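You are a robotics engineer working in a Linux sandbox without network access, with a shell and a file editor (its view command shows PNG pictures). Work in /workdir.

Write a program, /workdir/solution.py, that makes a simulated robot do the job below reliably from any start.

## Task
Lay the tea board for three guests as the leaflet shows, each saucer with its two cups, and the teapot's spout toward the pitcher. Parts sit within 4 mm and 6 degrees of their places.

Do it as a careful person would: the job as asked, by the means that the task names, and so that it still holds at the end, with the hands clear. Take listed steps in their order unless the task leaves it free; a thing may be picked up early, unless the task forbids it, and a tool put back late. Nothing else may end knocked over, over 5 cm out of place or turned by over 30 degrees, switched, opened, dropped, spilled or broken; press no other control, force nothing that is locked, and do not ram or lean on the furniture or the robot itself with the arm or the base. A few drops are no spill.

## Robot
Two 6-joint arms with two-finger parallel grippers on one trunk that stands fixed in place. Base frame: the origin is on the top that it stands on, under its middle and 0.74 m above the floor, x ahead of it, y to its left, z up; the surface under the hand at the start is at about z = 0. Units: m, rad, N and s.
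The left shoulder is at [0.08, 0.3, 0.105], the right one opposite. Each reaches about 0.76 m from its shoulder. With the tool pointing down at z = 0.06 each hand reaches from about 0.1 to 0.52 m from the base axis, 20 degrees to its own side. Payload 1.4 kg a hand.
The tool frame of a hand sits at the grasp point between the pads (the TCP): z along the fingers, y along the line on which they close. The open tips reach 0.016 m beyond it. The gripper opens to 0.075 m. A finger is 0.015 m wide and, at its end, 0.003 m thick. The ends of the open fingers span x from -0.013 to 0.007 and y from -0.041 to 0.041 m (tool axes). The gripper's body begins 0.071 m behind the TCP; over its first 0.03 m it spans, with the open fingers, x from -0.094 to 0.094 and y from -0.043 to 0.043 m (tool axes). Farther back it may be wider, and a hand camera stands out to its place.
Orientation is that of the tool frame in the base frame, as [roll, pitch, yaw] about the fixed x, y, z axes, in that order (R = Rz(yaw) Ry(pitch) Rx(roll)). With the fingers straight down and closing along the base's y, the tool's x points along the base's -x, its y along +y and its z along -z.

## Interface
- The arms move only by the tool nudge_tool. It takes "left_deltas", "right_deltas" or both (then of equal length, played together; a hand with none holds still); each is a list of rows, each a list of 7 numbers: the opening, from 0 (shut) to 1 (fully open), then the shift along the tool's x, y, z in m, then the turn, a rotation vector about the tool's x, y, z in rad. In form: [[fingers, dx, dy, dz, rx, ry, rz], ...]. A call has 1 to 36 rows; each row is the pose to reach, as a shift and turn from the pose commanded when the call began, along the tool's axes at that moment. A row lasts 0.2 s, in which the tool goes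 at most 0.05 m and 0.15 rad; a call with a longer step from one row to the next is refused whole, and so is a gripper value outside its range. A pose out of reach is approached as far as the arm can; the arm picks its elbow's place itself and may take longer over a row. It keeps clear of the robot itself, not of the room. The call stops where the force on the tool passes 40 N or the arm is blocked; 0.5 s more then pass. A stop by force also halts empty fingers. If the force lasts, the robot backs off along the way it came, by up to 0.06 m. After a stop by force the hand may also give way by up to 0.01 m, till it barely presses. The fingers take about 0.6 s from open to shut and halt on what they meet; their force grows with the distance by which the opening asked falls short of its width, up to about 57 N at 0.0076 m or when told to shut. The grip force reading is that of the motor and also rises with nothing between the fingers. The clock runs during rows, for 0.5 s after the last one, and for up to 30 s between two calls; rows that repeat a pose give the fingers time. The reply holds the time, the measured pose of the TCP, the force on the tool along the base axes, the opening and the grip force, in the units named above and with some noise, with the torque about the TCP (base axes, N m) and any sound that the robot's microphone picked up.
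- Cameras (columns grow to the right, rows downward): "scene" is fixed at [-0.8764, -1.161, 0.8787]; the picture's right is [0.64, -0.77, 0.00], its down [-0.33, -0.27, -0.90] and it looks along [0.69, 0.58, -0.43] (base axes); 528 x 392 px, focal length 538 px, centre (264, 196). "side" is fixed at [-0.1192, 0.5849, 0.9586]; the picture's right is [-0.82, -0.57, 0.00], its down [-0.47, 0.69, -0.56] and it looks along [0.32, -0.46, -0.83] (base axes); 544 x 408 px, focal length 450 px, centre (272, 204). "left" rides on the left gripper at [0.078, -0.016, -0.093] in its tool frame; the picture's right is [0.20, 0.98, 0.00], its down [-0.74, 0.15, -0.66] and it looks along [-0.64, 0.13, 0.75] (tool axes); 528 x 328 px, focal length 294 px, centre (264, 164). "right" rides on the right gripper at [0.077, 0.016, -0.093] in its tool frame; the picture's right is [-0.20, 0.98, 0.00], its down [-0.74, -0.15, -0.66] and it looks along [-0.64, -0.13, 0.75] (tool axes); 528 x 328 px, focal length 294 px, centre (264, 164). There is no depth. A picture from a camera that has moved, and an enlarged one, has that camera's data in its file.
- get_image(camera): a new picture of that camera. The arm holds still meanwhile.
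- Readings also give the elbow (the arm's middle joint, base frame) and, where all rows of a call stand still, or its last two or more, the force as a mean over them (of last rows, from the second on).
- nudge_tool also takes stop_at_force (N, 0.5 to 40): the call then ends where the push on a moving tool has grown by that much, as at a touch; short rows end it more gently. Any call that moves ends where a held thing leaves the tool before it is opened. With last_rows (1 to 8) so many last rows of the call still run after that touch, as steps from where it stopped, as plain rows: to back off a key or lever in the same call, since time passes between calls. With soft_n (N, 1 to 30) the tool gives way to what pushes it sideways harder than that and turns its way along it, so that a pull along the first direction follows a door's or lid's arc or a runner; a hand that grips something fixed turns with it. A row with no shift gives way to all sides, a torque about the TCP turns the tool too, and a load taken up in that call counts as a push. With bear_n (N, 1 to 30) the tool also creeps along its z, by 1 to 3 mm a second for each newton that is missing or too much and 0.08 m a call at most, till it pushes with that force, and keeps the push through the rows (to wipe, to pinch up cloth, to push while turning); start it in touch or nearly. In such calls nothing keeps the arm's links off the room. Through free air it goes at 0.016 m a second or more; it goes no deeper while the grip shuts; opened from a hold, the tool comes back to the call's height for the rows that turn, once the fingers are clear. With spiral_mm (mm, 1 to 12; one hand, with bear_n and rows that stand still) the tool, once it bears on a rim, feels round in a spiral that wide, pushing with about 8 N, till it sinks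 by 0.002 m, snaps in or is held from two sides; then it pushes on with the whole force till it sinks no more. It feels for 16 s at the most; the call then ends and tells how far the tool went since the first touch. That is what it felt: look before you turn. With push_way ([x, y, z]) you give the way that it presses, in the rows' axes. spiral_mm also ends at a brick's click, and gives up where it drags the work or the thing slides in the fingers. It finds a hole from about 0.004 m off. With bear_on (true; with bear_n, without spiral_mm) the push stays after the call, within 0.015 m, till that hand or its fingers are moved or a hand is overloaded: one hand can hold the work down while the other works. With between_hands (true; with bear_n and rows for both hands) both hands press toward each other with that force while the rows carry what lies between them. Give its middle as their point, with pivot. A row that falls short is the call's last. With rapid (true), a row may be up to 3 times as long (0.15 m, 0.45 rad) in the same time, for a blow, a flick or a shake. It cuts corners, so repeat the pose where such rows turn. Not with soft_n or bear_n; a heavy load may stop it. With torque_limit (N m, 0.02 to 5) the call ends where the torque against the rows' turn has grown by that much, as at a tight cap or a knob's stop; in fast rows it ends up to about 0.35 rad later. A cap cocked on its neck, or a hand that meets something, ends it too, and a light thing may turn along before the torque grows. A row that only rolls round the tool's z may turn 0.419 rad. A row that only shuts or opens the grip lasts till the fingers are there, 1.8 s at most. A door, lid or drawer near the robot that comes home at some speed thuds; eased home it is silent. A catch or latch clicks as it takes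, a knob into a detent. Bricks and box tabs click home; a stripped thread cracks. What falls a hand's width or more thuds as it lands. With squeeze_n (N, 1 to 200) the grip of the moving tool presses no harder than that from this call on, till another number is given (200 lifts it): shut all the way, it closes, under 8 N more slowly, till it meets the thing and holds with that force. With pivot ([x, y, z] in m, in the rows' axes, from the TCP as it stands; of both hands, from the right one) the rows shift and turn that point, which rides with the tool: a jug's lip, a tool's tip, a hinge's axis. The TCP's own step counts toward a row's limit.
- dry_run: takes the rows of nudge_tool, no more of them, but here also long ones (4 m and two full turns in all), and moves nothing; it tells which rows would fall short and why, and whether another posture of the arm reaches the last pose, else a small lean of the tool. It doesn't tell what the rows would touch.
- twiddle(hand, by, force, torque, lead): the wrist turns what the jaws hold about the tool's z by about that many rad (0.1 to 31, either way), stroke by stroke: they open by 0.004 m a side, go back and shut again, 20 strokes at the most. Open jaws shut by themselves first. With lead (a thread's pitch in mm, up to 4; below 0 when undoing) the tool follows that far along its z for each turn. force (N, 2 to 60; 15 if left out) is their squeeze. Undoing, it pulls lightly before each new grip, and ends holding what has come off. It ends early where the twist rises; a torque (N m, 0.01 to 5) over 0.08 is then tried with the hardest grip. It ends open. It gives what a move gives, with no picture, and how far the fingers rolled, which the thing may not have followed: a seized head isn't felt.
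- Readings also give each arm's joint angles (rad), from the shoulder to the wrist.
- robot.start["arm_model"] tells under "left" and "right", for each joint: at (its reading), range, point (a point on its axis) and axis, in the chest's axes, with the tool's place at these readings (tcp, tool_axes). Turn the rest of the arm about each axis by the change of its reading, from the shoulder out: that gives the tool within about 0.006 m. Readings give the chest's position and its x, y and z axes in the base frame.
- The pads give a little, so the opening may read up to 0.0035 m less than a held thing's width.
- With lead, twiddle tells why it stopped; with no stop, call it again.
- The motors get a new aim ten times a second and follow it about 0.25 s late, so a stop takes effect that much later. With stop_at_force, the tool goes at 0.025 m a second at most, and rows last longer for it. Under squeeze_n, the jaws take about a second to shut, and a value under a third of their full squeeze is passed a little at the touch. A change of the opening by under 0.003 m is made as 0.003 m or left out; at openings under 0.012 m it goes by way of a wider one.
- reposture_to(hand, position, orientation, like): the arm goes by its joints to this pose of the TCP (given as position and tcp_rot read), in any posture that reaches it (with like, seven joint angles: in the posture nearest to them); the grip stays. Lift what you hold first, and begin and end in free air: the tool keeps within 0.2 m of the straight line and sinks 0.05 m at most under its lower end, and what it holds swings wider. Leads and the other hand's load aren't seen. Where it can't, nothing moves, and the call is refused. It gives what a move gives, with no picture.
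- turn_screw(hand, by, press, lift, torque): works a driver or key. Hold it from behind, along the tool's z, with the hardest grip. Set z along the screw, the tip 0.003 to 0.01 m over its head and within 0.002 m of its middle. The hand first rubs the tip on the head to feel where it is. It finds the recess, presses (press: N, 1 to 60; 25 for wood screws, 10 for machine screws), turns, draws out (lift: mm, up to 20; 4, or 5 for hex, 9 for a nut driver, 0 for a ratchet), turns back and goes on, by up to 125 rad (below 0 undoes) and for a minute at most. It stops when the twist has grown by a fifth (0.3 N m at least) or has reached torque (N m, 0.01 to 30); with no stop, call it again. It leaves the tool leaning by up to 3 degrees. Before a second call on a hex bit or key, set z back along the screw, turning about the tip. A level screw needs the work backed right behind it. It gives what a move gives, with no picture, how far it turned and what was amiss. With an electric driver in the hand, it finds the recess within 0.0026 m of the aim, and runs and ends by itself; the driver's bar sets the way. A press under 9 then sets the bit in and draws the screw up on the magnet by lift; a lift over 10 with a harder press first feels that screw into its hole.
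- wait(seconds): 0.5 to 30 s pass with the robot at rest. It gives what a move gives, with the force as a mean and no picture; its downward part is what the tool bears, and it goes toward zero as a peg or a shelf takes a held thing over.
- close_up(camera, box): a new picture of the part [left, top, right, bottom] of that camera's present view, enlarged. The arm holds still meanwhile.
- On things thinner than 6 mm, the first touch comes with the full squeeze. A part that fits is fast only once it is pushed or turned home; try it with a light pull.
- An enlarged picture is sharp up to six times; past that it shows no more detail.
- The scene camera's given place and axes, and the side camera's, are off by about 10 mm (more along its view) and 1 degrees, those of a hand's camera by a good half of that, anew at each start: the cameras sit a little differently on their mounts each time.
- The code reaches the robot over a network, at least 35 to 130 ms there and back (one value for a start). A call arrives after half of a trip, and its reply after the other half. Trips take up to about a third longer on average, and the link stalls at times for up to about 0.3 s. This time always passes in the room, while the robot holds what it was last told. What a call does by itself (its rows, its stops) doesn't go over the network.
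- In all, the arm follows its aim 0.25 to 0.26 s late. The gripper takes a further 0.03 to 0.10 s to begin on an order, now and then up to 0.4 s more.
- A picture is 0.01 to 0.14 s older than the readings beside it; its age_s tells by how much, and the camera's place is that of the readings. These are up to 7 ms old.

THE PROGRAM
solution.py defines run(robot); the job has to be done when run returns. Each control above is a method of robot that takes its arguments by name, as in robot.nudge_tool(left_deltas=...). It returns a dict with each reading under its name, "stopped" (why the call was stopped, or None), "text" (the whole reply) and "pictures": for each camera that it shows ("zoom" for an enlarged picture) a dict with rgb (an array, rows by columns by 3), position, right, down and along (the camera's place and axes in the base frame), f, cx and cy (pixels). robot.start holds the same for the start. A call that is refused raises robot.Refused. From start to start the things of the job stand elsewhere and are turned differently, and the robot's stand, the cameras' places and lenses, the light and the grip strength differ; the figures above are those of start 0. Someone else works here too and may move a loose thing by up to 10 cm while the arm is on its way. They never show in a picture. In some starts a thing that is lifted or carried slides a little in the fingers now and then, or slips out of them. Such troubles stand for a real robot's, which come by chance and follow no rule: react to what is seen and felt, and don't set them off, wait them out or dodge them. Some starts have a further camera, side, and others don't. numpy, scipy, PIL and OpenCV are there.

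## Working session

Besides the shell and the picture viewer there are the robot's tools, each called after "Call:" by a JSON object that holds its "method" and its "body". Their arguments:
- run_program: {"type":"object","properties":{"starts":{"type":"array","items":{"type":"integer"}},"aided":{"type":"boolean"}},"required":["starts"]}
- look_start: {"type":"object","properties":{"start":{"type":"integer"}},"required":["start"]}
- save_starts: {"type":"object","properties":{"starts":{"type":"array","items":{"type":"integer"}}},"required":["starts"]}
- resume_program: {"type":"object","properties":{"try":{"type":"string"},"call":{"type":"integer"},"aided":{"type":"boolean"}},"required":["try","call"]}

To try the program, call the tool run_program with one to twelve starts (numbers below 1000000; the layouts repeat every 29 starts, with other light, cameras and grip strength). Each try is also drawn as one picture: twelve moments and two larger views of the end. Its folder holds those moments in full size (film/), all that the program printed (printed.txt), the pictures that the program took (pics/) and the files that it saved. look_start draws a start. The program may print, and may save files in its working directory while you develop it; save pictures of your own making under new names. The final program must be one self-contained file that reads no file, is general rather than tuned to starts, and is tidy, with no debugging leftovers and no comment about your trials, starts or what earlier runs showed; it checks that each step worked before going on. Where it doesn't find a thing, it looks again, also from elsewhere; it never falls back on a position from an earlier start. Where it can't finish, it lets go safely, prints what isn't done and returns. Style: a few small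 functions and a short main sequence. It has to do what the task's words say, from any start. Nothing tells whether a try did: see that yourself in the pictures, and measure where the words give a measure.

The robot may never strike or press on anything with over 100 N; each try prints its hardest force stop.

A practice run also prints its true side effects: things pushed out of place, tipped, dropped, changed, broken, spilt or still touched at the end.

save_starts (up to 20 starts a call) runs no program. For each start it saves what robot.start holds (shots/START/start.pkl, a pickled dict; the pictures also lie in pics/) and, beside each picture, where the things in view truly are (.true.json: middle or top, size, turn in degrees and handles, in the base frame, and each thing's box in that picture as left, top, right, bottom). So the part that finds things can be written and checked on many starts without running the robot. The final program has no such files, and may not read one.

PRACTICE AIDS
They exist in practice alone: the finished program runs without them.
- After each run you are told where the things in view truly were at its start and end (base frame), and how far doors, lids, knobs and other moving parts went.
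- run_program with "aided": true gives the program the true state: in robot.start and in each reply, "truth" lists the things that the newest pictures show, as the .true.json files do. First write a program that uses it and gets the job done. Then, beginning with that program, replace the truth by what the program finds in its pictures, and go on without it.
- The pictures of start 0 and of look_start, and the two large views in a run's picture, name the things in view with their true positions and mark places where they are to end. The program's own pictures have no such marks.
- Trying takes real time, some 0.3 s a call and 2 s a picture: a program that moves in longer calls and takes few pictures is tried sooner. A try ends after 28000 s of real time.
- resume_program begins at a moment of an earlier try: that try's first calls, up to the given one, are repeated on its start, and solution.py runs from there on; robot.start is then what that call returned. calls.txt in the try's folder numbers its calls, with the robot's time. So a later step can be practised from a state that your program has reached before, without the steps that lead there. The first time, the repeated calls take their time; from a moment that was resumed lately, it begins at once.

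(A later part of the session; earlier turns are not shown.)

```bash
cd /workdir/dev; ls -la . src; wc -l src/*.py
```

```text
.:
total 21168
drwxr-xr-x 4 agent agent    4096 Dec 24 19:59 .
drwxr-xr-x 7 agent agent    4096 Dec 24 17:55 ..
-rw-r--r-- 1 agent agent  318865 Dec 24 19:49 a.png
-rw-r--r-- 1 agent agent 1590143 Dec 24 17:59 a0.png
-rw-r--r-- 1 agent agent 1195744 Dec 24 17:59 a1.png
-rw-r--r-- 1 agent agent 1318607 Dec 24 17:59 a2.png
-rw-r--r-- 1 agent agent 1373643 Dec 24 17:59 a3.png
-rw-r--r-- 1 agent agent 1115714 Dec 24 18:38 b.png
-rw-r--r-- 1 agent agent    3917 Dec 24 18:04 base.py
-rw-r--r-- 1 agent agent  113837 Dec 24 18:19 bundle.pkl
-rw-r--r-- 1 agent agent    5599 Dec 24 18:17 bundle.py
-rw-r--r-- 1 agent agent 2545667 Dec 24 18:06 c.png
-rw-r--r-- 1 agent agent 1023691 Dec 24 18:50 col0.pkl
-rw-r--r-- 1 agent agent  992181 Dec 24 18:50 col1.pkl
-rw-r--r-- 1 agent agent   56223 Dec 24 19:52 core.py
-rw-r--r-- 1 agent agent     128 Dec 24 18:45 data.py
-rw-r--r-- 1 agent agent  342482 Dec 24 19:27 f1.pkl
-rw-r--r-- 1 agent agent  348440 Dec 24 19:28 f2.pkl
-rw-r--r-- 1 agent agent    4367 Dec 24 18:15 fit.py
-rw-r--r-- 1 agent agent    9681 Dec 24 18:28 geo.py
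-rw-r--r-- 1 agent agent   28675 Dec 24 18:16 init.pkl
-rw-r--r-- 1 agent agent    2048 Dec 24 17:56 kin.py
-rw-r--r-- 1 agent agent  145198 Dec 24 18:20 kinerr.pkl
-rw-r--r-- 1 agent agent     360 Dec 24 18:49 mk.py
-rw-r--r-- 1 agent agent     808 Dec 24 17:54 mont.py
-rw-r--r-- 1 agent agent    1554 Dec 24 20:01 o1.txt
-rw-r--r-- 1 agent agent    1378 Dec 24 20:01 o2.txt
drwxr-xr-x 2 agent agent    4096 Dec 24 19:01 poses
-rw-r--r-- 1 agent agent    3017 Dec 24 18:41 probe_scan.py
-rw-r--r-- 1 agent agent    1146 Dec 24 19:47 probe_servo.py
-rw-r--r-- 1 agent agent    3846 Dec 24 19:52 s1.py
-rw-r--r-- 1 agent agent     982 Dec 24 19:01 s2.py
-rw-r--r-- 1 agent agent    1049 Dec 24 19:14 s3.py
-rw-r--r-- 1 agent agent    1374 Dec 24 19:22 s4.py
-rw-r--r-- 1 agent agent    1085 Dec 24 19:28 s5.py
-rw-r--r-- 1 agent agent    1050 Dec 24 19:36 s6.py
-rw-r--r-- 1 agent agent     897 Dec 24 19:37 s7.py
-rw-r--r-- 1 agent agent    1817 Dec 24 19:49 s8.py
-rw-r--r-- 1 agent agent    1334 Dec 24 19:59 s9.py
-rw-r--r-- 1 agent agent 2660554 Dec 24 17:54 scene0.png
-rw-r--r-- 1 agent agent 2847313 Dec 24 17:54 scene18.png
-rw-r--r-- 1 agent agent  584810 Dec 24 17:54 scene27.png
-rw-r--r-- 1 agent agent 2856726 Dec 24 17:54 scene9.png
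-rw-r--r-- 1 agent agent    6058 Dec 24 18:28 shp.py
drwxr-xr-x 2 agent agent    4096 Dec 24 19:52 src
-rw-r--r-- 1 agent agent     559 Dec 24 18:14 t1.py
-rw-r--r-- 1 agent agent    1667 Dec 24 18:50 t10.py
-rw-r--r-- 1 agent agent    1115 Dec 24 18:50 t11.py
-rw-r--r-- 1 agent agent    1381 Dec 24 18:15 t2.py
-rw-r--r-- 1 agent agent     276 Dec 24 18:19 t3.py
-rw-r--r-- 1 agent agent    1530 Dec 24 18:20 t4.py
-rw-r--r-- 1 agent agent    2186 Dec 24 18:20 t5.py
-rw-r--r-- 1 agent agent     530 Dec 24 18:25 t6.py
-rw-r--r-- 1 agent agent    3168 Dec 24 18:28 t7.py
-rw-r--r-- 1 agent agent     737 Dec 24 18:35 t8.py
-rw-r--r-- 1 agent agent    1622 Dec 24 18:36 t9.py
-rw-r--r-- 1 agent agent     739 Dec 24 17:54 tab.py

src:
total 80
drwxr-xr-x 2 agent agent  4096 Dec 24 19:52 .
drwxr-xr-x 4 agent agent  4096 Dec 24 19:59 ..
-rw-r--r-- 1 agent agent  2108 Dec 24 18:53 p1_math.py
-rw-r--r-- 1 agent agent 10452 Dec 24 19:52 p2_shapes.py
-rw-r--r-- 1 agent agent  4064 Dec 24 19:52 p2b_models.py
-rw-r--r-- 1 agent agent  1874 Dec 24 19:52 p3_kin.py
-rw-r--r-- 1 agent agent  8754 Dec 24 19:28 p4_vision.py
-rw-r--r-- 1 agent agent  3886 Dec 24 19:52 p5_filter.py
-rw-r--r-- 1 agent agent 16888 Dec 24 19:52 p6_world.py
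-rw-r--r-- 1 agent agent  2681 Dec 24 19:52 p7_arm.py
-rw-r--r-- 1 agent agent  5518 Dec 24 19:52 p8_plan.py
   85 src/p1_math.py
  208 src/p2_shapes.py
   66 src/p2b_models.py
   42 src/p3_kin.py
  171 src/p4_vision.py
  105 src/p5_filter.py
  328 src/p6_world.py
   51 src/p7_arm.py
  109 src/p8_plan.py
 1165 total
```

```bash
cd /workdir/dev; cat src/p1_math.py src/p2_shapes.py src/p2b_models.py src/p3_kin.py
```

```text
"""Lays the tea board for three guests, as the leaflet shows.

The hand cameras find every part by its colour and fit a model of its edges.
One Kalman filter holds the parts' poses and the errors of both arms, so each
picture also calibrates the arm that took it.
"""
from dataclasses import dataclass
from functools import cached_property

import cv2
import numpy as np
from scipy.spatial import ConvexHull
from scipy.spatial.transform import Rotation

MM = 0.001
DEG = np.pi / 180
X_AXIS, Y_AXIS, Z_AXIS = range(3)


class Failed(Exception):
    """A step did not work."""


# ---------------------------------------------------------------- poses

def unit(v):
    return v / np.maximum(np.linalg.norm(v, axis=-1, keepdims=True), 1e-12)


def shift(x=0.0, y=0.0, z=0.0):
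    T = np.tile(np.eye(4), np.broadcast(x, y, z).shape + (1, 1))
    T[..., 0, 3], T[..., 1, 3], T[..., 2, 3] = x, y, z
    return T


def spin(axis, angle):
    T = np.tile(np.eye(4), np.shape(angle) + (1, 1))
    i, j = (axis + 1) % 3, (axis + 2) % 3
    T[..., i, i] = T[..., j, j] = np.cos(angle)
    T[..., j, i], T[..., i, j] = np.sin(angle), -np.sin(angle)
    return T


def flat(x, y, z=0.0, yaw=0.0):
    return shift(x, y, z) @ spin(Z_AXIS, yaw)


def frame(position, axes):
    T = shift(*position)
    T[:3, :3] = axes
    return T


def pose_of(step):
    """The pose given by a shift and a rotation vector."""
    return frame(step[:3], Rotation.from_rotvec(step[3:]).as_matrix())


def step_of(T):
    return np.r_[T[:3, 3], Rotation.from_matrix(T[:3, :3]).as_rotvec()]


def inv(T):
    return np.linalg.inv(T)


def moved(T, points):
    """Points (n, 3) carried by one pose or by each of several."""
    return points @ np.swapaxes(T[..., :3, :3], -1, -2) + T[..., None, :3, 3]


def adjoint(T):
    """Turns a small step in the frame T into one in T's parent frame."""
    R = T[:3, :3]
    return np.block([[R, np.cross(T[:3, 3], R.T).T], [np.zeros((3, 3)), R]])


def heading(T):
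    return np.arctan2(T[1, 0] - T[0, 1], T[0, 0] + T[1, 1])


def spread(length, angle):
    return np.repeat([length, angle], 3)


# ---------------------------------------------------------------- shapes (sizes given in mm)

class Sweep:
    """A profile of (offset, z) points swept round a rectangle of half sides `core`."""

    def __init__(self, profile, core=(0, 0), at=(0, 0), cut=False, lip=None):
        self.profile, self.core, self.at = (np.array(v, float) * MM for v in (profile, core, (*at, 0)))
        self.cut, self.lip = cut, lip
        sides = np.diff(self.profile, axis=0)
        normals = np.vstack([[0, -1], unit(sides[:, ::-1] * [1, -1]), [0, 1]])
        sharp = np.sum(normals[1:] * normals[:-1], 1) < 0.83
        blend = unit(normals[1:] + normals[:-1])
        section = [[*self.profile[0], 0, -1]]
        for k, side in enumerate(sides):
            ends = [[*self.profile[j], *(normals[k + 1] if sharp[j] else blend[j])] for j in (k, k + 1)]
            section += list(np.linspace(*ends, int(np.linalg.norm(side) / (2 * MM)) + 2))
        section = np.array(section + [[*self.profile[-1], 0, 1]])
        self.grid, outward = self._sweep(section[:, :2])
        self.normals = np.dstack([outward * section[:, 2:3], 0 * outward[..., :1] + section[:, 3:]])
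        rings = self._sweep(self.profile[sharp])[0]
        self.creases = rings.reshape(-1, 3), unit(np.roll(rings, 1, 0) - np.roll(rings, -1, 0)).reshape(-1, 3)
        self.lumps = [self.grid.reshape(-1, 3)]

    def _sweep(self, section):
        corners = self.core * [(1, 1), (-1, 1), (-1, -1), (1, -1), (1, 1)]
        ring = []
        for k in range(4):
            arc = np.linspace(k, k + 1, 16, endpoint=False) * np.pi / 2
            count = int(self.core[k % 2] / MM)
            ring += [(*corners[k], angle) for angle in arc]
            ring += [(*p, (k + 1) * np.pi / 2) for p in np.linspace(corners[k], corners[k + 1], count, endpoint=False)]
        ring = np.array(ring)[:, None]
        outward = np.dstack([np.cos(ring[..., 2]), np.sin(ring[..., 2])])
        points = np.dstack([ring[..., :2] + outward * section[:, :1], 0 * ring[..., :1] + section[:, 1:]])
        points[..., :2] += outward * self._bulge(points)[..., None]
        return points + self.at, outward

    def _bulge(self, X):
        """How far a pouring lip (reach, half angle, height where it begins) stands out toward +x."""
        if self.lip is None:
            return np.zeros(X.shape[:-1])
        reach, angle, foot = self.lip
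        around = np.clip(1 - np.abs(np.arctan2(X[..., 1], X[..., 0])) / angle, 0, 1)
        up = np.clip((X[..., 2] - foot * MM) / (self.profile[:, 1].max() - foot * MM), 0, 1.1)
        return reach * MM * around ** 1.5 * up ** 2

    @cached_property
    def _table(self):
        """Signed distances to the profile on a fine grid: its corner, its cell size and the values."""
        cell = 0.2 * MM
        corner = np.array([-3 * MM, self.profile[:, 1].min() - 3 * MM])
        closed = np.vstack([[-4 * MM, self.profile[0, 1]], self.profile, [-4 * MM, self.profile[-1, 1]]])
        outline = (closed - corner) / cell
        solid = np.zeros(outline.max(0).astype(int)[::-1] + 16, np.uint8)
        cv2.fillPoly(solid, [np.round(outline * 16).astype(np.int32)], 1, shift=4)
        outside, inside = (cv2.distanceTransform(m, cv2.DIST_L2, 5) for m in (1 - solid, solid))
        return corner, cell, (outside - np.maximum(inside - 1, 0)) * cell

    def distance(self, X):
        corner, cell, table = self._table
        X = X - self.at
        x, y = np.abs(X[..., 0]) - self.core[0], np.abs(X[..., 1]) - self.core[1]
        offset = np.hypot(np.maximum(x, 0), np.maximum(y, 0)) - self._bulge(X)
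        u, v = (offset - corner[0]) / cell, (X[..., 2] - corner[1]) / cell
        col, row = np.clip(u, 0, table.shape[1] - 1), np.clip(v, 0, table.shape[0] - 1)
        return table[(row + 0.5).astype(int), (col + 0.5).astype(int)] + np.hypot(u - col, v - row) * cell


class Tube:
    """A bent round bar through (x, z, radius) points."""
    cut = False
    creases = np.zeros((0, 3)), np.zeros((0, 3))

    def __init__(self, path):
        self.path = np.array(path, float) * MM
        fine = np.vstack([np.linspace(a, b, 6, endpoint=False) for a, b in zip(self.path, self.path[1:])]
                         + [self.path[-1]])
        dx, dz = unit(np.gradient(fine[:, :2], axis=0)).T
        angle = np.linspace(0, 2 * np.pi, 16, endpoint=False)[:, None]
        self.normals = np.dstack([-dz * np.cos(angle), np.sin(angle) + 0 * dx, dx * np.cos(angle)])
        self.grid = np.c_[fine[:, 0], 0 * dx, fine[:, 1]] + self.normals * fine[:, 2:]
        self.lumps = [self.grid[:, k:k + 7].reshape(-1, 3) for k in range(0, len(fine) - 1, 6)]

    def distance(self, X):
        gaps = []
        for start, step in zip(self.path, np.diff(self.path, axis=0)):
            x, z = X[..., 0] - start[0], X[..., 2] - start[1]
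            t = np.clip((x * step[0] + z * step[1]) / (step[:2] @ step[:2]), 0, 1)
            axis = np.sqrt((x - t * step[0]) ** 2 + X[..., 1] ** 2 + (z - t * step[1]) ** 2)
            gaps.append(axis - start[2] - t * step[2])
        return np.min(gaps, 0)


class Bar:
    """A solid through rectangular sections (z, x0, x1, y0, y1)."""
    grid = None

    def __init__(self, sections, cut=False):
        self.sections, self.cut = np.array(sections, float) * MM, cut
        corners = np.stack([self.sections[:, [i, j, 0]] for i, j in ((1, 3), (2, 3), (2, 4), (1, 4))])
        along = unit(np.diff(corners, axis=1))
        sharp = np.r_[True, np.sum(along[:, 1:] * along[:, :-1], -1).min(0) < 0.8, True]
        ends = [pair for line in corners for pair in zip(line, line[1:])]
        ends += [pair for k in range(4) for pair in zip(corners[k - 1, sharp], corners[k, sharp])]
        lines = [np.linspace(a, b, int(np.linalg.norm(b - a) / (1.5 * MM)) + 2) for a, b in ends]
        self.creases = np.vstack(lines), np.vstack([unit(np.gradient(line, axis=0)) for line in lines])
        self.lumps = [self.creases[0]]

    def distance(self, X):
        x, y, z = np.moveaxis(X, -1, 0)
        heights = self.sections[:, 0]
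        x0, x1, y0, y1 = (np.interp(z, heights, side) for side in self.sections.T[1:])
        beyond = np.maximum([x0 - x, y0 - y, heights[0] - z], [x - x1, y - y1, z - heights[-1]])
        return np.linalg.norm(np.maximum(beyond, 0), axis=0) + np.minimum(beyond.max(0), 0)


class Shape:
    """Solids joined, and cut out, in the order given."""

    def __init__(self, *solids):
        self.solids = solids
        lumps = [lump for solid in solids if not solid.cut for lump in solid.lumps]
        self.lumps = [lump[ConvexHull(lump).vertices] for lump in lumps]
        self.clouds = [np.vstack([thinned(lump, 3 * MM), hull]) for lump, hull in zip(lumps, self.lumps)]
        points = np.vstack(lumps)
        self.low, self.high = points.min(0), points.max(0)
        self.middle, self.radius = (self.low + self.high) / 2, np.linalg.norm(self.high - self.low) / 2
        self.skin = thinned(points, 7 * MM)
        self.creases = self._on_surface(*(np.vstack(c) for c in zip(*(solid.creases for solid in solids))))

    def distance(self, X):
        gap = np.inf
        for solid in self.solids:
            gap = np.maximum(gap, -solid.distance(X)) if solid.cut else np.minimum(gap, solid.distance(X))
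        return gap

    def _on_surface(self, points, tangents):
        keep = np.abs(self.distance(points)) < 0.4 * MM
        return points[keep], tangents[keep]

    def edges(self, eye):
        """Points and tangents of the creases and of the outline that is seen from eye."""
        found = [self.creases]
        for solid in self.solids:
            if solid.grid is None:
                continue
            both = np.dstack([solid.grid, solid.normals])
            facing = np.sum((eye - solid.grid) * solid.normals, -1)
            for a, b in ((np.s_[1:], np.s_[:-1]), (np.s_[:, 1:], np.s_[:, :-1]), (0, -1)):
                turns = facing[a] * facing[b] < 0
                share = facing[a][turns] / (facing[a] - facing[b])[turns]
                point, normal = np.hsplit(both[a][turns] + share[:, None] * (both[b] - both[a])[turns], 2)
                found.append((point, unit(np.cross(normal, eye - point))))
        outline = [np.vstack(c) for c in zip(*found[1:])]
        found = [self.creases, self._on_surface(*outline)] if outline else found
        return tuple(np.vstack(c) for c in zip(*found))

    def hides(self, points, eye):
        """Which of the points lie behind this shape as seen from eye."""
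        rays = unit(eye - points) + 1e-9
        a, b = (self.low - 2 * MM - points) / rays, (self.high + 2 * MM - points) / rays
        t, end = np.maximum(np.minimum(a, b).max(1), 0), np.maximum(a, b).min(1)
        hidden, stride = np.zeros(len(points), bool), np.arange(6) * 0.8 * MM
        k = np.flatnonzero(t < end)
        while len(k):
            gap = self.distance(points[k, None] + (t[k, None] + stride)[..., None] * rays[k, None])
            hidden[k] = gap.min(1) < -0.4 * MM
            t[k] += stride[-1] + np.maximum(gap[:, -1], stride[1])
            k = k[~hidden[k] & (t[k] < end[k])]
        return hidden


def one_per_cell(points, cell):
    keys = np.floor(points / cell).astype(np.int64) @ 4096 ** np.arange(points.shape[1])
    return np.unique(keys, return_index=True)[1]


def thinned(points, cell):
    return points[one_per_cell(points, cell)]


def crust(low, high, step=14):
    """Points all over the faces of a box."""
    sides = [np.linspace(a, b, int((b - a) / step) + 2) for a, b in zip(low, high)]
    points = np.stack(np.meshgrid(*sides), -1).reshape(-1, 3)
    return points[((points == low) | (points == high)).any(1)] * MM


def slab(half_x, half_y, profile, **options):
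    """A rectangle whose corners are rounded by the largest offset in its profile."""
    radius = max(offset for offset, _ in profile)
    return Sweep(profile, (half_x - radius, half_y - radius), **options)


def pocket(at, half_x, half_y, radius, floor, top, bevel=1.0):
    profile = [(radius, floor), (radius, top - bevel), (radius + bevel, top), (radius + bevel, top + 1)]
    return Sweep(profile, (half_x - radius, half_y - radius), at, cut=True)


def well(at, radius, floor, top):
    return pocket(at, radius, radius, radius, floor, top)


def peg(sections, x=0.0, cut=False):
    """A square bar through (z, half side) sections."""
    return Bar([(z, x - half, x + half, -half, half) for z, half in sections], cut)


def board_shape():
    saucers = [pocket((-61, y), 26, 49.8, 18, 21.5, 24.7, 0.3) for y in (-113, 0, 113)]
    return Shape(slab(100, 180, [(16.3, 0), (16.3, 23), (14.6, 24.7)]), *saucers,
                 pocket((41, 25), 29.7, 62.7, 12, 8.5, 24.7, 0.3), pocket((41, 140), 33.4, 15.5, 6.4, 14.8, 24.7, 0.3),
                 pocket((41, -118), 23.8, 23.8, 23.8, 20.6, 24.7, 0.3))


def grate_shape():
    slots = [Bar([(z, x - 1.5, x + 1.5, -17, 17) for z in (-1, 18.2)], cut=True) for x in (-51, -42, -33, 33, 42, 51)]
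    return Shape(slab(62, 29, [(9.7, 0), (9.7, 5.2), (11.6, 5.2), (11.6, 18)]),
                 pocket((0, 0), 22.7, 22.7, 22.7, 13.9, 18, 0.3), *slots)


def teapot_shape():
    body = [(20.3, 0), (20.3, 5), (28.3, 9), (35.5, 19), (37.2, 29), (35.5, 38), (31.2, 46), (25.9, 51.2),
            (25.9, 61), (21.8, 61), (21.8, 51.2), (30, 38), (30, 22), (18, 8)]
    handle = [(-31, 43.3), (-48.2, 51.6), (-60.2, 43.2), (-60.6, 33.4), (-55.2, 23.8), (-45.9, 19.5), (-33, 17)]
    spout = [(34, 23.8, 7.7), (47.5, 30.3, 6.4), (54.8, 43.6, 4.6), (64.2, 56.3, 3.6)]
    return Shape(Sweep(body), Tube([(x, z, 3.5) for x, z in handle]), Tube(spout))


def scoop_shape():
    outline = [(84.4, 6, 4), (98, 10.5, 4), (124, 10.5, 3), (138, 6.5, -6)]
    walls = [Bar([(z, -6, top, *sorted((side * y, side * (y - 2.5)))) for z, y, top in outline[:3]]) for side in (-1, 1)]
    return Shape(peg([(0, 4.5), (2, 6), (84.4, 6)]), Bar([(z, -6, -2.4, -y, y) for z, y, _ in outline]), *walls)


def finger_shape(side, extra=0.0):
    sections = [(-58, -72, 6.8, 2.8, 24.5), (-38, -49.3, 6.8, 1.8, 17.1), (-18, -32, 6.6, 0.7, 8.5),
                (2, -14.7, 6.3, -0.3, 4.1), (13.9 + extra, -4.7, 6, 0, 2.6)]
    return Shape(Bar([(z, x0 - extra, x1 + extra, *sorted((side * (y0 - extra), side * (y1 + extra))))
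                      for z, x0, x1, y0, y1 in sections]))


SHAPES = {
    "board": board_shape(),
    "pan": Shape(slab(62, 29, [(10, 0), (10, 30), (7.3, 30), (7.3, 4.3)])),
    "grate": grate_shape(),
    "teapot": teapot_shape(),
    "infuser": Shape(Sweep([(20.2, 0), (20.2, 44), (25.5, 44), (25.5, 48), (18.1, 48), (18.1, 2)])),
    "lid": Shape(Sweep([(16.8, 0), (16.8, 7), (25.9, 7), (25.9, 9.9), (7.1, 18.2), (7.1, 28.7), (4, 32)])),
    "pitcher": Shape(Sweep([(22.6, 0), (22.6, 6.3), (26.2, 13), (28.1, 22), (27.4, 66), (25.2, 66), (25.2, 22), (18, 8)],
                           lip=(8.1, 0.6, 40))),
    "strainer": Shape(Sweep([(22.1, 0), (22.1, 6.7), (28.6, 6.7), (28.6, 19), (26, 19), (17, 3.5)])),
    "block": Shape(slab(33, 15, [(5.4, 0), (5.4, 49.1), (4.5, 50)]),
                   *(peg([(10, 6.4), (48.4, 6.4), (50, 8), (51, 8)], x, cut=True) for x in (-18, 18))),
    "scoop": scoop_shape(),
    "brush": Shape(peg([(0, 4.5), (2, 5.9), (84.4, 5.9)]), Sweep([(5.1, 84), (5.1, 96), (5.5, 110), (4.1, 121), (0.8, 130)])),
    "saucer": Shape(slab(49, 25, [(16.5, 0), (16.5, 12.7)]), pocket((-27.1, 0), 12, 12, 12, 9.4, 12.7, 0.2),
                    pocket((22.2, 0), 15.1, 15.1, 15.1, 9.4, 12.7, 0.2)),
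    "aroma cup": Shape(Sweep([(11.2, 0), (11.2, 4.9), (15.2, 12), (15.8, 18), (15, 50), (13.3, 50), (13, 18), (9, 9)])),
    "tasting cup": Shape(Sweep([(13.5, 0), (13.5, 6.5), (20.6, 12), (22.6, 20), (23.4, 30), (20.7, 30), (17, 14), (11, 8)])),
}
TINTED = {"brush": Shape(peg([(0, 6), (96, 6)]))}
FINGERS = {side: finger_shape(side) for side in (-1, 1)}
FINGER_SCREENS = {side: finger_shape(side, extra=1.5) for side in (-1, 1)}
PALM = Shape(Bar([(z, -94, 10, -62, 62) for z in (-90, -56)]))
HAND_BODY = np.vstack([crust((-94, -50, -95), (8, 50, -58)), crust((-80, -35, -205), (-8, 35, -95), 20),
                       crust((-8, -25, -150), (80, 25, -115), 20)])
CAMERA_BODY = crust((-21, -21, -25), (21, 21, 2))
LEAFLET = Shape(Bar([(0, -3, 150, -215, 215), (280, 115, 150, -215, 215)]))
FOOT = Shape(slab(36, 100, [(2, 0), (2, 4)]), Sweep([(45, 0), (45, 150)]))
POLE = Shape(Sweep([(50, 0), (50, 40)], at=(-5, 0)), Tube([(-5, 30, 32), (-5, 80, 32), (-60, 400, 32)]))
IDLE_ARM = Shape(Sweep([(60, 0), (60, 450)]))


# ---------------------------------------------------------------- kinematics

UPPER_ARM, FOREARM, WRIST = 0.264, (0.245, 0.06), 0.074
SHOULDER = (0.02, 0.105)
JOINTS = [(shift(z=SHOULDER[1]), Z_AXIS), (shift(SHOULDER[0]), Y_AXIS), (shift(z=UPPER_ARM), Y_AXIS),
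          (shift(FOREARM[0], 0, FOREARM[1]), Y_AXIS), (shift(WRIST), Z_AXIS), (shift(), X_AXIS)]
TOOL = shift(0.1663, 0, -0.044) @ spin(Y_AXIS, np.pi / 2)
LIMITS = np.array([[-2.5, -1.5, -1.08, -1.53, -1.5, -2.05], [2.5, 2.05, 1.48, 1.53, 1.5, 2.05]])


def forward(q):
    """The frames of the six links and of the tool, from the arm's foot."""
    T, frames = np.eye(4), []
    for k, (offset, axis) in enumerate(JOINTS):
        T = T @ offset @ spin(axis, q[..., k])
        frames.append(T)
    return np.stack(frames + [T @ TOOL], -3)


def inverse(T):
    """Joint angles for tool poses T; out of reach, the arm is stretched toward them."""
    T = T @ inv(TOOL)
    swing = np.arctan2(T[..., 1, 3], T[..., 0, 3])
    T = spin(Z_AXIS, -swing) @ T
    side = np.arcsin(np.clip(T[..., 1, 0], -1, 1))
    pitch = (np.arctan2(-T[..., 2, 0], T[..., 0, 0]) + np.pi / 2) % (2 * np.pi) - np.pi / 2
    roll = np.arctan2(-T[..., 1, 2], T[..., 1, 1])
    out = T[..., 0, 3] - SHOULDER[0] - WRIST * np.cos(pitch)
    up = T[..., 2, 3] - SHOULDER[1] + WRIST * np.sin(pitch)
    forearm = np.hypot(*FOREARM)
    cos_bend = (out ** 2 + up ** 2 - UPPER_ARM ** 2 - forearm ** 2) / (2 * UPPER_ARM * forearm)
    bend = np.arccos(np.clip(cos_bend, -1, 1))
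    shoulder = np.arctan2(out, up) - np.arctan2(forearm * np.sin(bend), UPPER_ARM + forearm * np.cos(bend))
    elbow = bend - np.arctan2(*FOREARM)
    return np.stack([swing, shoulder, elbow, pitch - shoulder - elbow, side, roll], -1)


def leeway(q):
    """How far the joints are from their limits."""
    return np.minimum(q - LIMITS[0], LIMITS[1] - q).min(-1)
```

```bash
cd /workdir/dev; cat src/p4_vision.py src/p5_filter.py
```

```text
# ---------------------------------------------------------------- pictures

def tones(rgb, blur=0.8):
    """Brightness and two hues on a log scale, which shade and colour cast only shift."""
    mix = np.array([[0.33, 0.33, 0.33], [1.2, -1.2, 0], [0.6, 0.6, -1.2]], np.float32)
    return cv2.transform(np.log(cv2.GaussianBlur(rgb.astype(np.float32), (0, 0), blur) + 12), mix)


TABLE, GREY, YELLOW, RED, GREEN, BLUE, DARK = range(7)


def table_hue(views):
    """The commonest hue in the brighter half of the pictures."""
    samples = [tones(view.rgb)[::4, ::4].reshape(-1, 3) for view in views]
    hues = np.vstack([s[s[:, 0] > np.median(s[:, 0]), 1:] for s in samples])
    counts, red, yellow = np.histogram2d(*hues.T, 200, [(-1, 1)] * 2)
    i, j = np.unravel_index(cv2.GaussianBlur(counts, (0, 0), 2).argmax(), counts.shape)
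    return np.array([red[i], yellow[j]])


class View:
    """A hand camera's picture and the posture it was taken in. Points are in the camera's frame."""

    def __init__(self, arm, picture):
        self.arm, self.q, self.gap = arm, arm.q, arm.gap
        self.rgb, self.focal = picture["rgb"], picture["f"]
        self.centre = np.array([picture["cx"], picture["cy"]]) - 0.5
        self.size = np.array(self.rgb.shape[1::-1])

    @cached_property
    def colours(self):
        """Each pixel's colour class, judged against the table's hue."""
        hues = tones(self.rgb, 1.0)[..., 1:] - self.arm.table_hue
        table = hues[np.abs(hues).max(-1) < 0.06]
        red, yellow = np.moveaxis(hues - (np.median(table, 0) if len(table) > 5000 else 0), -1, 0)
        red = red - 0.25 * yellow
        tests = [self.rgb.max(-1) < 14, yellow < -0.45, red < -0.12, red > 0.08, yellow > 0.18, yellow < -0.1]
        return np.select(tests, [DARK, BLUE, GREEN, RED, YELLOW, GREY], TABLE).astype(np.uint8)

    def pixels(self, points):
        return self.centre + self.focal * points[..., :2] / np.maximum(points[..., 2:], 0.01)

    def contains(self, points):
        pixels = self.pixels(points)
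        return (points[..., 2] > 0.02) & (pixels > 3).all(-1) & (pixels < self.size - 4).all(-1)

    def silhouette(self, shapes):
        mask = np.zeros(self.rgb.shape[:2], np.uint8)
        for shape, pose in shapes:
            for lump in shape.lumps:
                points = moved(pose, lump)
                if self.contains(points).any():
                    hull = cv2.convexHull(np.round(self.pixels(points[points[:, 2] > 0.01])).astype(np.int32))
                    cv2.fillConvexPoly(mask, hull, 1)
        return mask > 0

    def edges(self, shape, pose, screens):
        """The shape's edge points and tangents, in its own frame, that no screen (shape, pose) hides."""
        eye = inv(pose)[:3, 3]
        points, tangents = shape.edges(eye)
        seen = moved(pose, points)
        k = np.flatnonzero(self.contains(seen) & (np.abs(np.sum(tangents * unit(eye - points), 1)) < 0.97))
        k = k[one_per_cell(np.c_[self.pixels(seen[k]), seen[k, 2] * 1000], 3.0)]
        k = k[~shape.hides(points[k], eye)]
        k = k[one_per_cell(self.pixels(seen[k]), 3.0)]
        for screen, place in screens:
            back = inv(place)
            k = k[~screen.hides(moved(back, seen[k]), back[:3, 3])]
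        return points[k], tangents[k]

    def linearise(self, pose, points, tangents):
        """Pixels, normals across the edges, and how the pixels move with a step of the pose."""
        seen, along = moved(pose, points), tangents @ pose[:3, :3].T
        slope = seen[:, :2] / seen[:, 2:]
        along = along[:, :2] - slope * along[:, 2:]
        by_shift = np.dstack([np.tile(np.eye(2), (len(seen), 1, 1)), -slope]) @ pose[:3, :3]
        by_shift *= self.focal / seen[:, 2, None, None]
        return self.pixels(seen), unit(along[:, ::-1] * [-1, 1]), np.dstack([by_shift, np.cross(points[:, None], by_shift)])


class Patch:
    """The part of a view round some pixels."""

    def __init__(self, view, pixels, border):
        self.corner = np.maximum(pixels.min(0) - border, 0).astype(int)
        (left, top), (right, bottom) = self.corner, (pixels.max(0) + border).astype(int)
        self.tones = tones(view.rgb[top:bottom, left:right])

    def search(self, pixels, normals, motion, prior):
        """The step within the prior that lays the most edge points on edges, by guided sampling."""
        rng = np.random.default_rng(0)
        some = rng.permutation(len(pixels))[:250]
        root = np.linalg.cholesky(prior)
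        motion = (motion[some] @ root).reshape(-1, 6).T
        way = np.round(np.arctan2(normals[some, 1], normals[some, 0]) * 8 / np.pi).astype(int) % 8
        maps, last = self._edge_maps(), np.array(self.tones.shape[1::-1]) - 1
        mean, scatter = np.zeros(6), np.eye(6)
        for width, count in ((7, 1500), (7, 600), (3, 500), (3, 400), (3, 300), (1, 300), (1, 300)):
            tries = np.vstack([mean, mean + rng.standard_normal((count, 6)) @ np.linalg.cholesky(scatter).T])
            at = pixels[some] - self.corner + 0.5 + (tries @ motion).reshape(count + 1, -1, 2)
            at = np.clip(at, 0, last).astype(int)
            score = 0.3 * maps[width][way, at[..., 1], at[..., 0]].sum(1) - 0.5 * np.sum(tries ** 2, 1)
            best = tries[np.argsort(-score)[:24]]
            mean, scatter = best[:12].mean(0), 1.3 * np.cov(best.T) + 0.08 * scatter
        return root @ mean

    def _edge_maps(self):
        """Edge strength in eight directions, widened by each of three amounts."""
        gx, gy = (cv2.Sobel(self.tones, -1, k, 1 - k, scale=1 / 8) for k in (1, 0))
        xx, xy, yy = (cv2.GaussianBlur(np.einsum("ijk,ijk->ij", a, b), (0, 0), 0.8) for a, b in ((gx, gx), (gx, gy), (gy, gy)))
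        c, s = (f(np.arange(8, dtype=np.float32) * np.pi / 8)[:, None, None] for f in (np.cos, np.sin))
        maps = np.sqrt(np.maximum(xx * c * c + 2 * xy * c * s + yy * s * s, 0))
        maps = np.maximum(maps - 1.3 * np.roll(maps, 4, 0), 0)
        maps /= maps + 0.03
        return {w: np.array([cv2.GaussianBlur(cv2.dilate(m, np.ones((w, w))), (0, 0), w / 2) for m in maps])
                for w in (7, 3, 1)}

    def match(self, pixels, normals, width):
        """For each edge point, the offset across it to the likeliest edge, and how clear that is."""
        across = np.arange(-11, 12) / 2
        profile = 0
        for aside in (-1.3, 0, 1.3):
            at = (pixels - self.corner + aside * normals[:, ::-1] * [-1, 1])[:, None] + across[:, None] * normals[:, None]
            profile += cv2.remap(self.tones, at.astype(np.float32), None, cv2.INTER_CUBIC, borderMode=cv2.BORDER_REPLICATE)
        strength = np.linalg.norm(profile[:, 2:] - profile[:, :-2], axis=-1) / 3
        before, here, after = strength[:, :-2], strength[:, 1:-1], strength[:, 2:]
        merit = ((here >= before) & (here > after)) * (here / (here + 0.05)) ** 2 * np.exp(-(across[2:-2] / width) ** 2 / 2)
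        pick = np.arange(len(pixels)), merit.argmax(1)
        before, here, after = before[pick], here[pick], after[pick]
        fine = np.clip((before - after) / np.minimum(before - 2 * here + after, -1e-9), -1, 1) / 4
        return across[2:-2][pick[1]] + fine, (merit[pick] > 0) * np.clip((here - 0.01) / 0.04, 0, 1)


@dataclass
class Fit:
    """A shape fitted to a picture: the step from the expected pose, and what the edges say about it."""
    step: np.ndarray
    info: np.ndarray
    pull: np.ndarray
    count: int
    hits: float
    fill: float = 0.0
    spill: float = 0.0
    surprise: float = 0.0


def fit_edges(view, shape, pose, prior, screens):
    """Fits the shape near pose; None if too little of it is in view."""
    step = np.zeros(6)
    edges = view.edges(shape, pose, screens)
    if len(edges[0]) < 20:
        return None
    pixels, normals, motion = view.linearise(pose, *edges)
    doubt = np.sqrt(np.einsum("nij,jk,nik->n", motion, prior, motion).mean())
    patch = Patch(view, pixels, 12 + 2.5 * doubt)
    if doubt > 2:
        step = patch.search(pixels, normals, motion, prior)
        edges = view.edges(shape, pose @ pose_of(step), screens)
        if len(edges[0]) < 20:
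            return None
    stiffness = np.linalg.inv(prior)
    for width in (2.5, 2, 1.5, 1.2, 1.2):
        pixels, normals, motion = view.linearise(pose @ pose_of(step), *edges)
        rows = np.einsum("ni,nij->nj", normals, motion)
        offset, clear = patch.match(pixels, normals, width)
        weighted = rows.T * clear / (1 + (offset / (0.6 * width)) ** 2)
        info, pull = weighted @ rows, weighted @ (offset + rows @ step)
        step = np.linalg.solve(info + stiffness, pull)
    return Fit(step, info, pull, len(offset), np.mean(np.minimum(2 * clear, 1) * np.exp(-(offset / 1.2) ** 4)))


# ---------------------------------------------------------------- estimates

class Filter:
    """A Kalman filter over the small errors of its members' poses."""

    def __init__(self):
        self.members, self.cov = [], np.zeros((0, 0))

    def join(self, member, size):
        self.members.append(member)
        self.cov = np.pad(self.cov, (0, size))
        return slice(len(self.cov) - size, len(self.cov))

    def reset(self, span, cov):
        self.cov[span], self.cov[:, span] = 0, 0
        self.cov[span, span] = cov

    def replace(self, span, rows):
        """The errors in span become these combinations of all errors."""
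        self.cov[span] = rows @ self.cov
        self.cov[:, span] = self.cov @ rows.T

    def update(self, rows, info, pull):
        """Takes in a measurement of rows @ errors, given by its information matrix and vector."""
        link = self.cov @ rows.T
        gain = link @ np.linalg.inv(np.eye(len(rows)) + info @ rows @ link)
        self.cov -= gain @ info @ link.T
        self.cov = (self.cov + self.cov.T) / 2
        step = gain @ pull
        for member in self.members:
            member.correct(step[member.span])


class Frame:
    """An uncertain pose, fixed to a parent frame or to the room."""

    def __init__(self, filter, local, sigma, parent=None):
        self.filter, self.local, self.sigma, self.parent = filter, local, sigma, parent
        self.span = filter.join(self, len(sigma))
        self.doubt_anew()

    def doubt_anew(self):
        self.filter.reset(self.span, np.diag(self.sigma ** 2))

    def correct(self, step):
        self.local = self.local @ pose_of(step)

    def loosen(self, cov):
        self.filter.cov[self.span, self.span] += cov

    def rehang(self, parent, turn=np.eye(4)):
        """Fixes the frame, where it is, to another parent; turn redefines its own axes."""
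        self.filter.replace(self.span, adjoint(inv(turn)) @ self.motion_from(parent))
        self.local, self.parent = (inv(parent.pose) if parent else np.eye(4)) @ self.pose @ turn, parent

    @property
    def pose(self):
        return self.parent.pose @ self.local if self.parent else self.local

    def motion(self):
        """How the filter's errors move this frame in the room."""
        rows = self.parent.motion() if self.parent else np.zeros((6, len(self.filter.cov)))
        rows[:, self.span] = self._own_motion()
        return rows

    def _own_motion(self):
        return adjoint(self.pose)

    def motion_from(self, other):
        """How the filter's errors move this frame against another, along its own axes."""
        return adjoint(inv(self.pose)) @ (self.motion() - (other.motion() if other else 0))


class Chain(Frame):
    """An arm's tool frame: the joints' readings plus their offsets and their sag under weight."""

    def __init__(self, filter, foot):
        self.errors, self.q = np.zeros(9), np.zeros(6)
        super().__init__(filter, None, np.r_[[2 * DEG] * 6, [0.015] * 3], foot)
        self.set(self.q)

    def set(self, q):
        self.q, self.links = q, forward(q + self.slack(q))
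        self.local = self.links[6]

    def slack(self, q):
        return self._by_error(q) @ self.errors

    @staticmethod
    def _by_error(q):
        links = forward(q)
        weight = links[..., 6:, :3, :] @ [-0.04, 0, -0.1, 1]
        levers = np.sum((weight - links[..., 1:4, :3, 3]) * links[..., :1, :3, 0], -1)[..., None, :]
        return np.concatenate([np.eye(6) + 0 * levers[..., :1], np.eye(6)[:, 1:4] * levers], -1)

    def correct(self, step):
        self.errors = self.errors + step
        self.set(self.q)

    def _own_motion(self):
        links = self.parent.pose @ self.links
        axes = np.array([link[:3, axis] for link, (_, axis) in zip(links, JOINTS)])
        return np.c_[np.cross(links[:6, :3, 3], axes), axes].T @ self._by_error(self.q)
```

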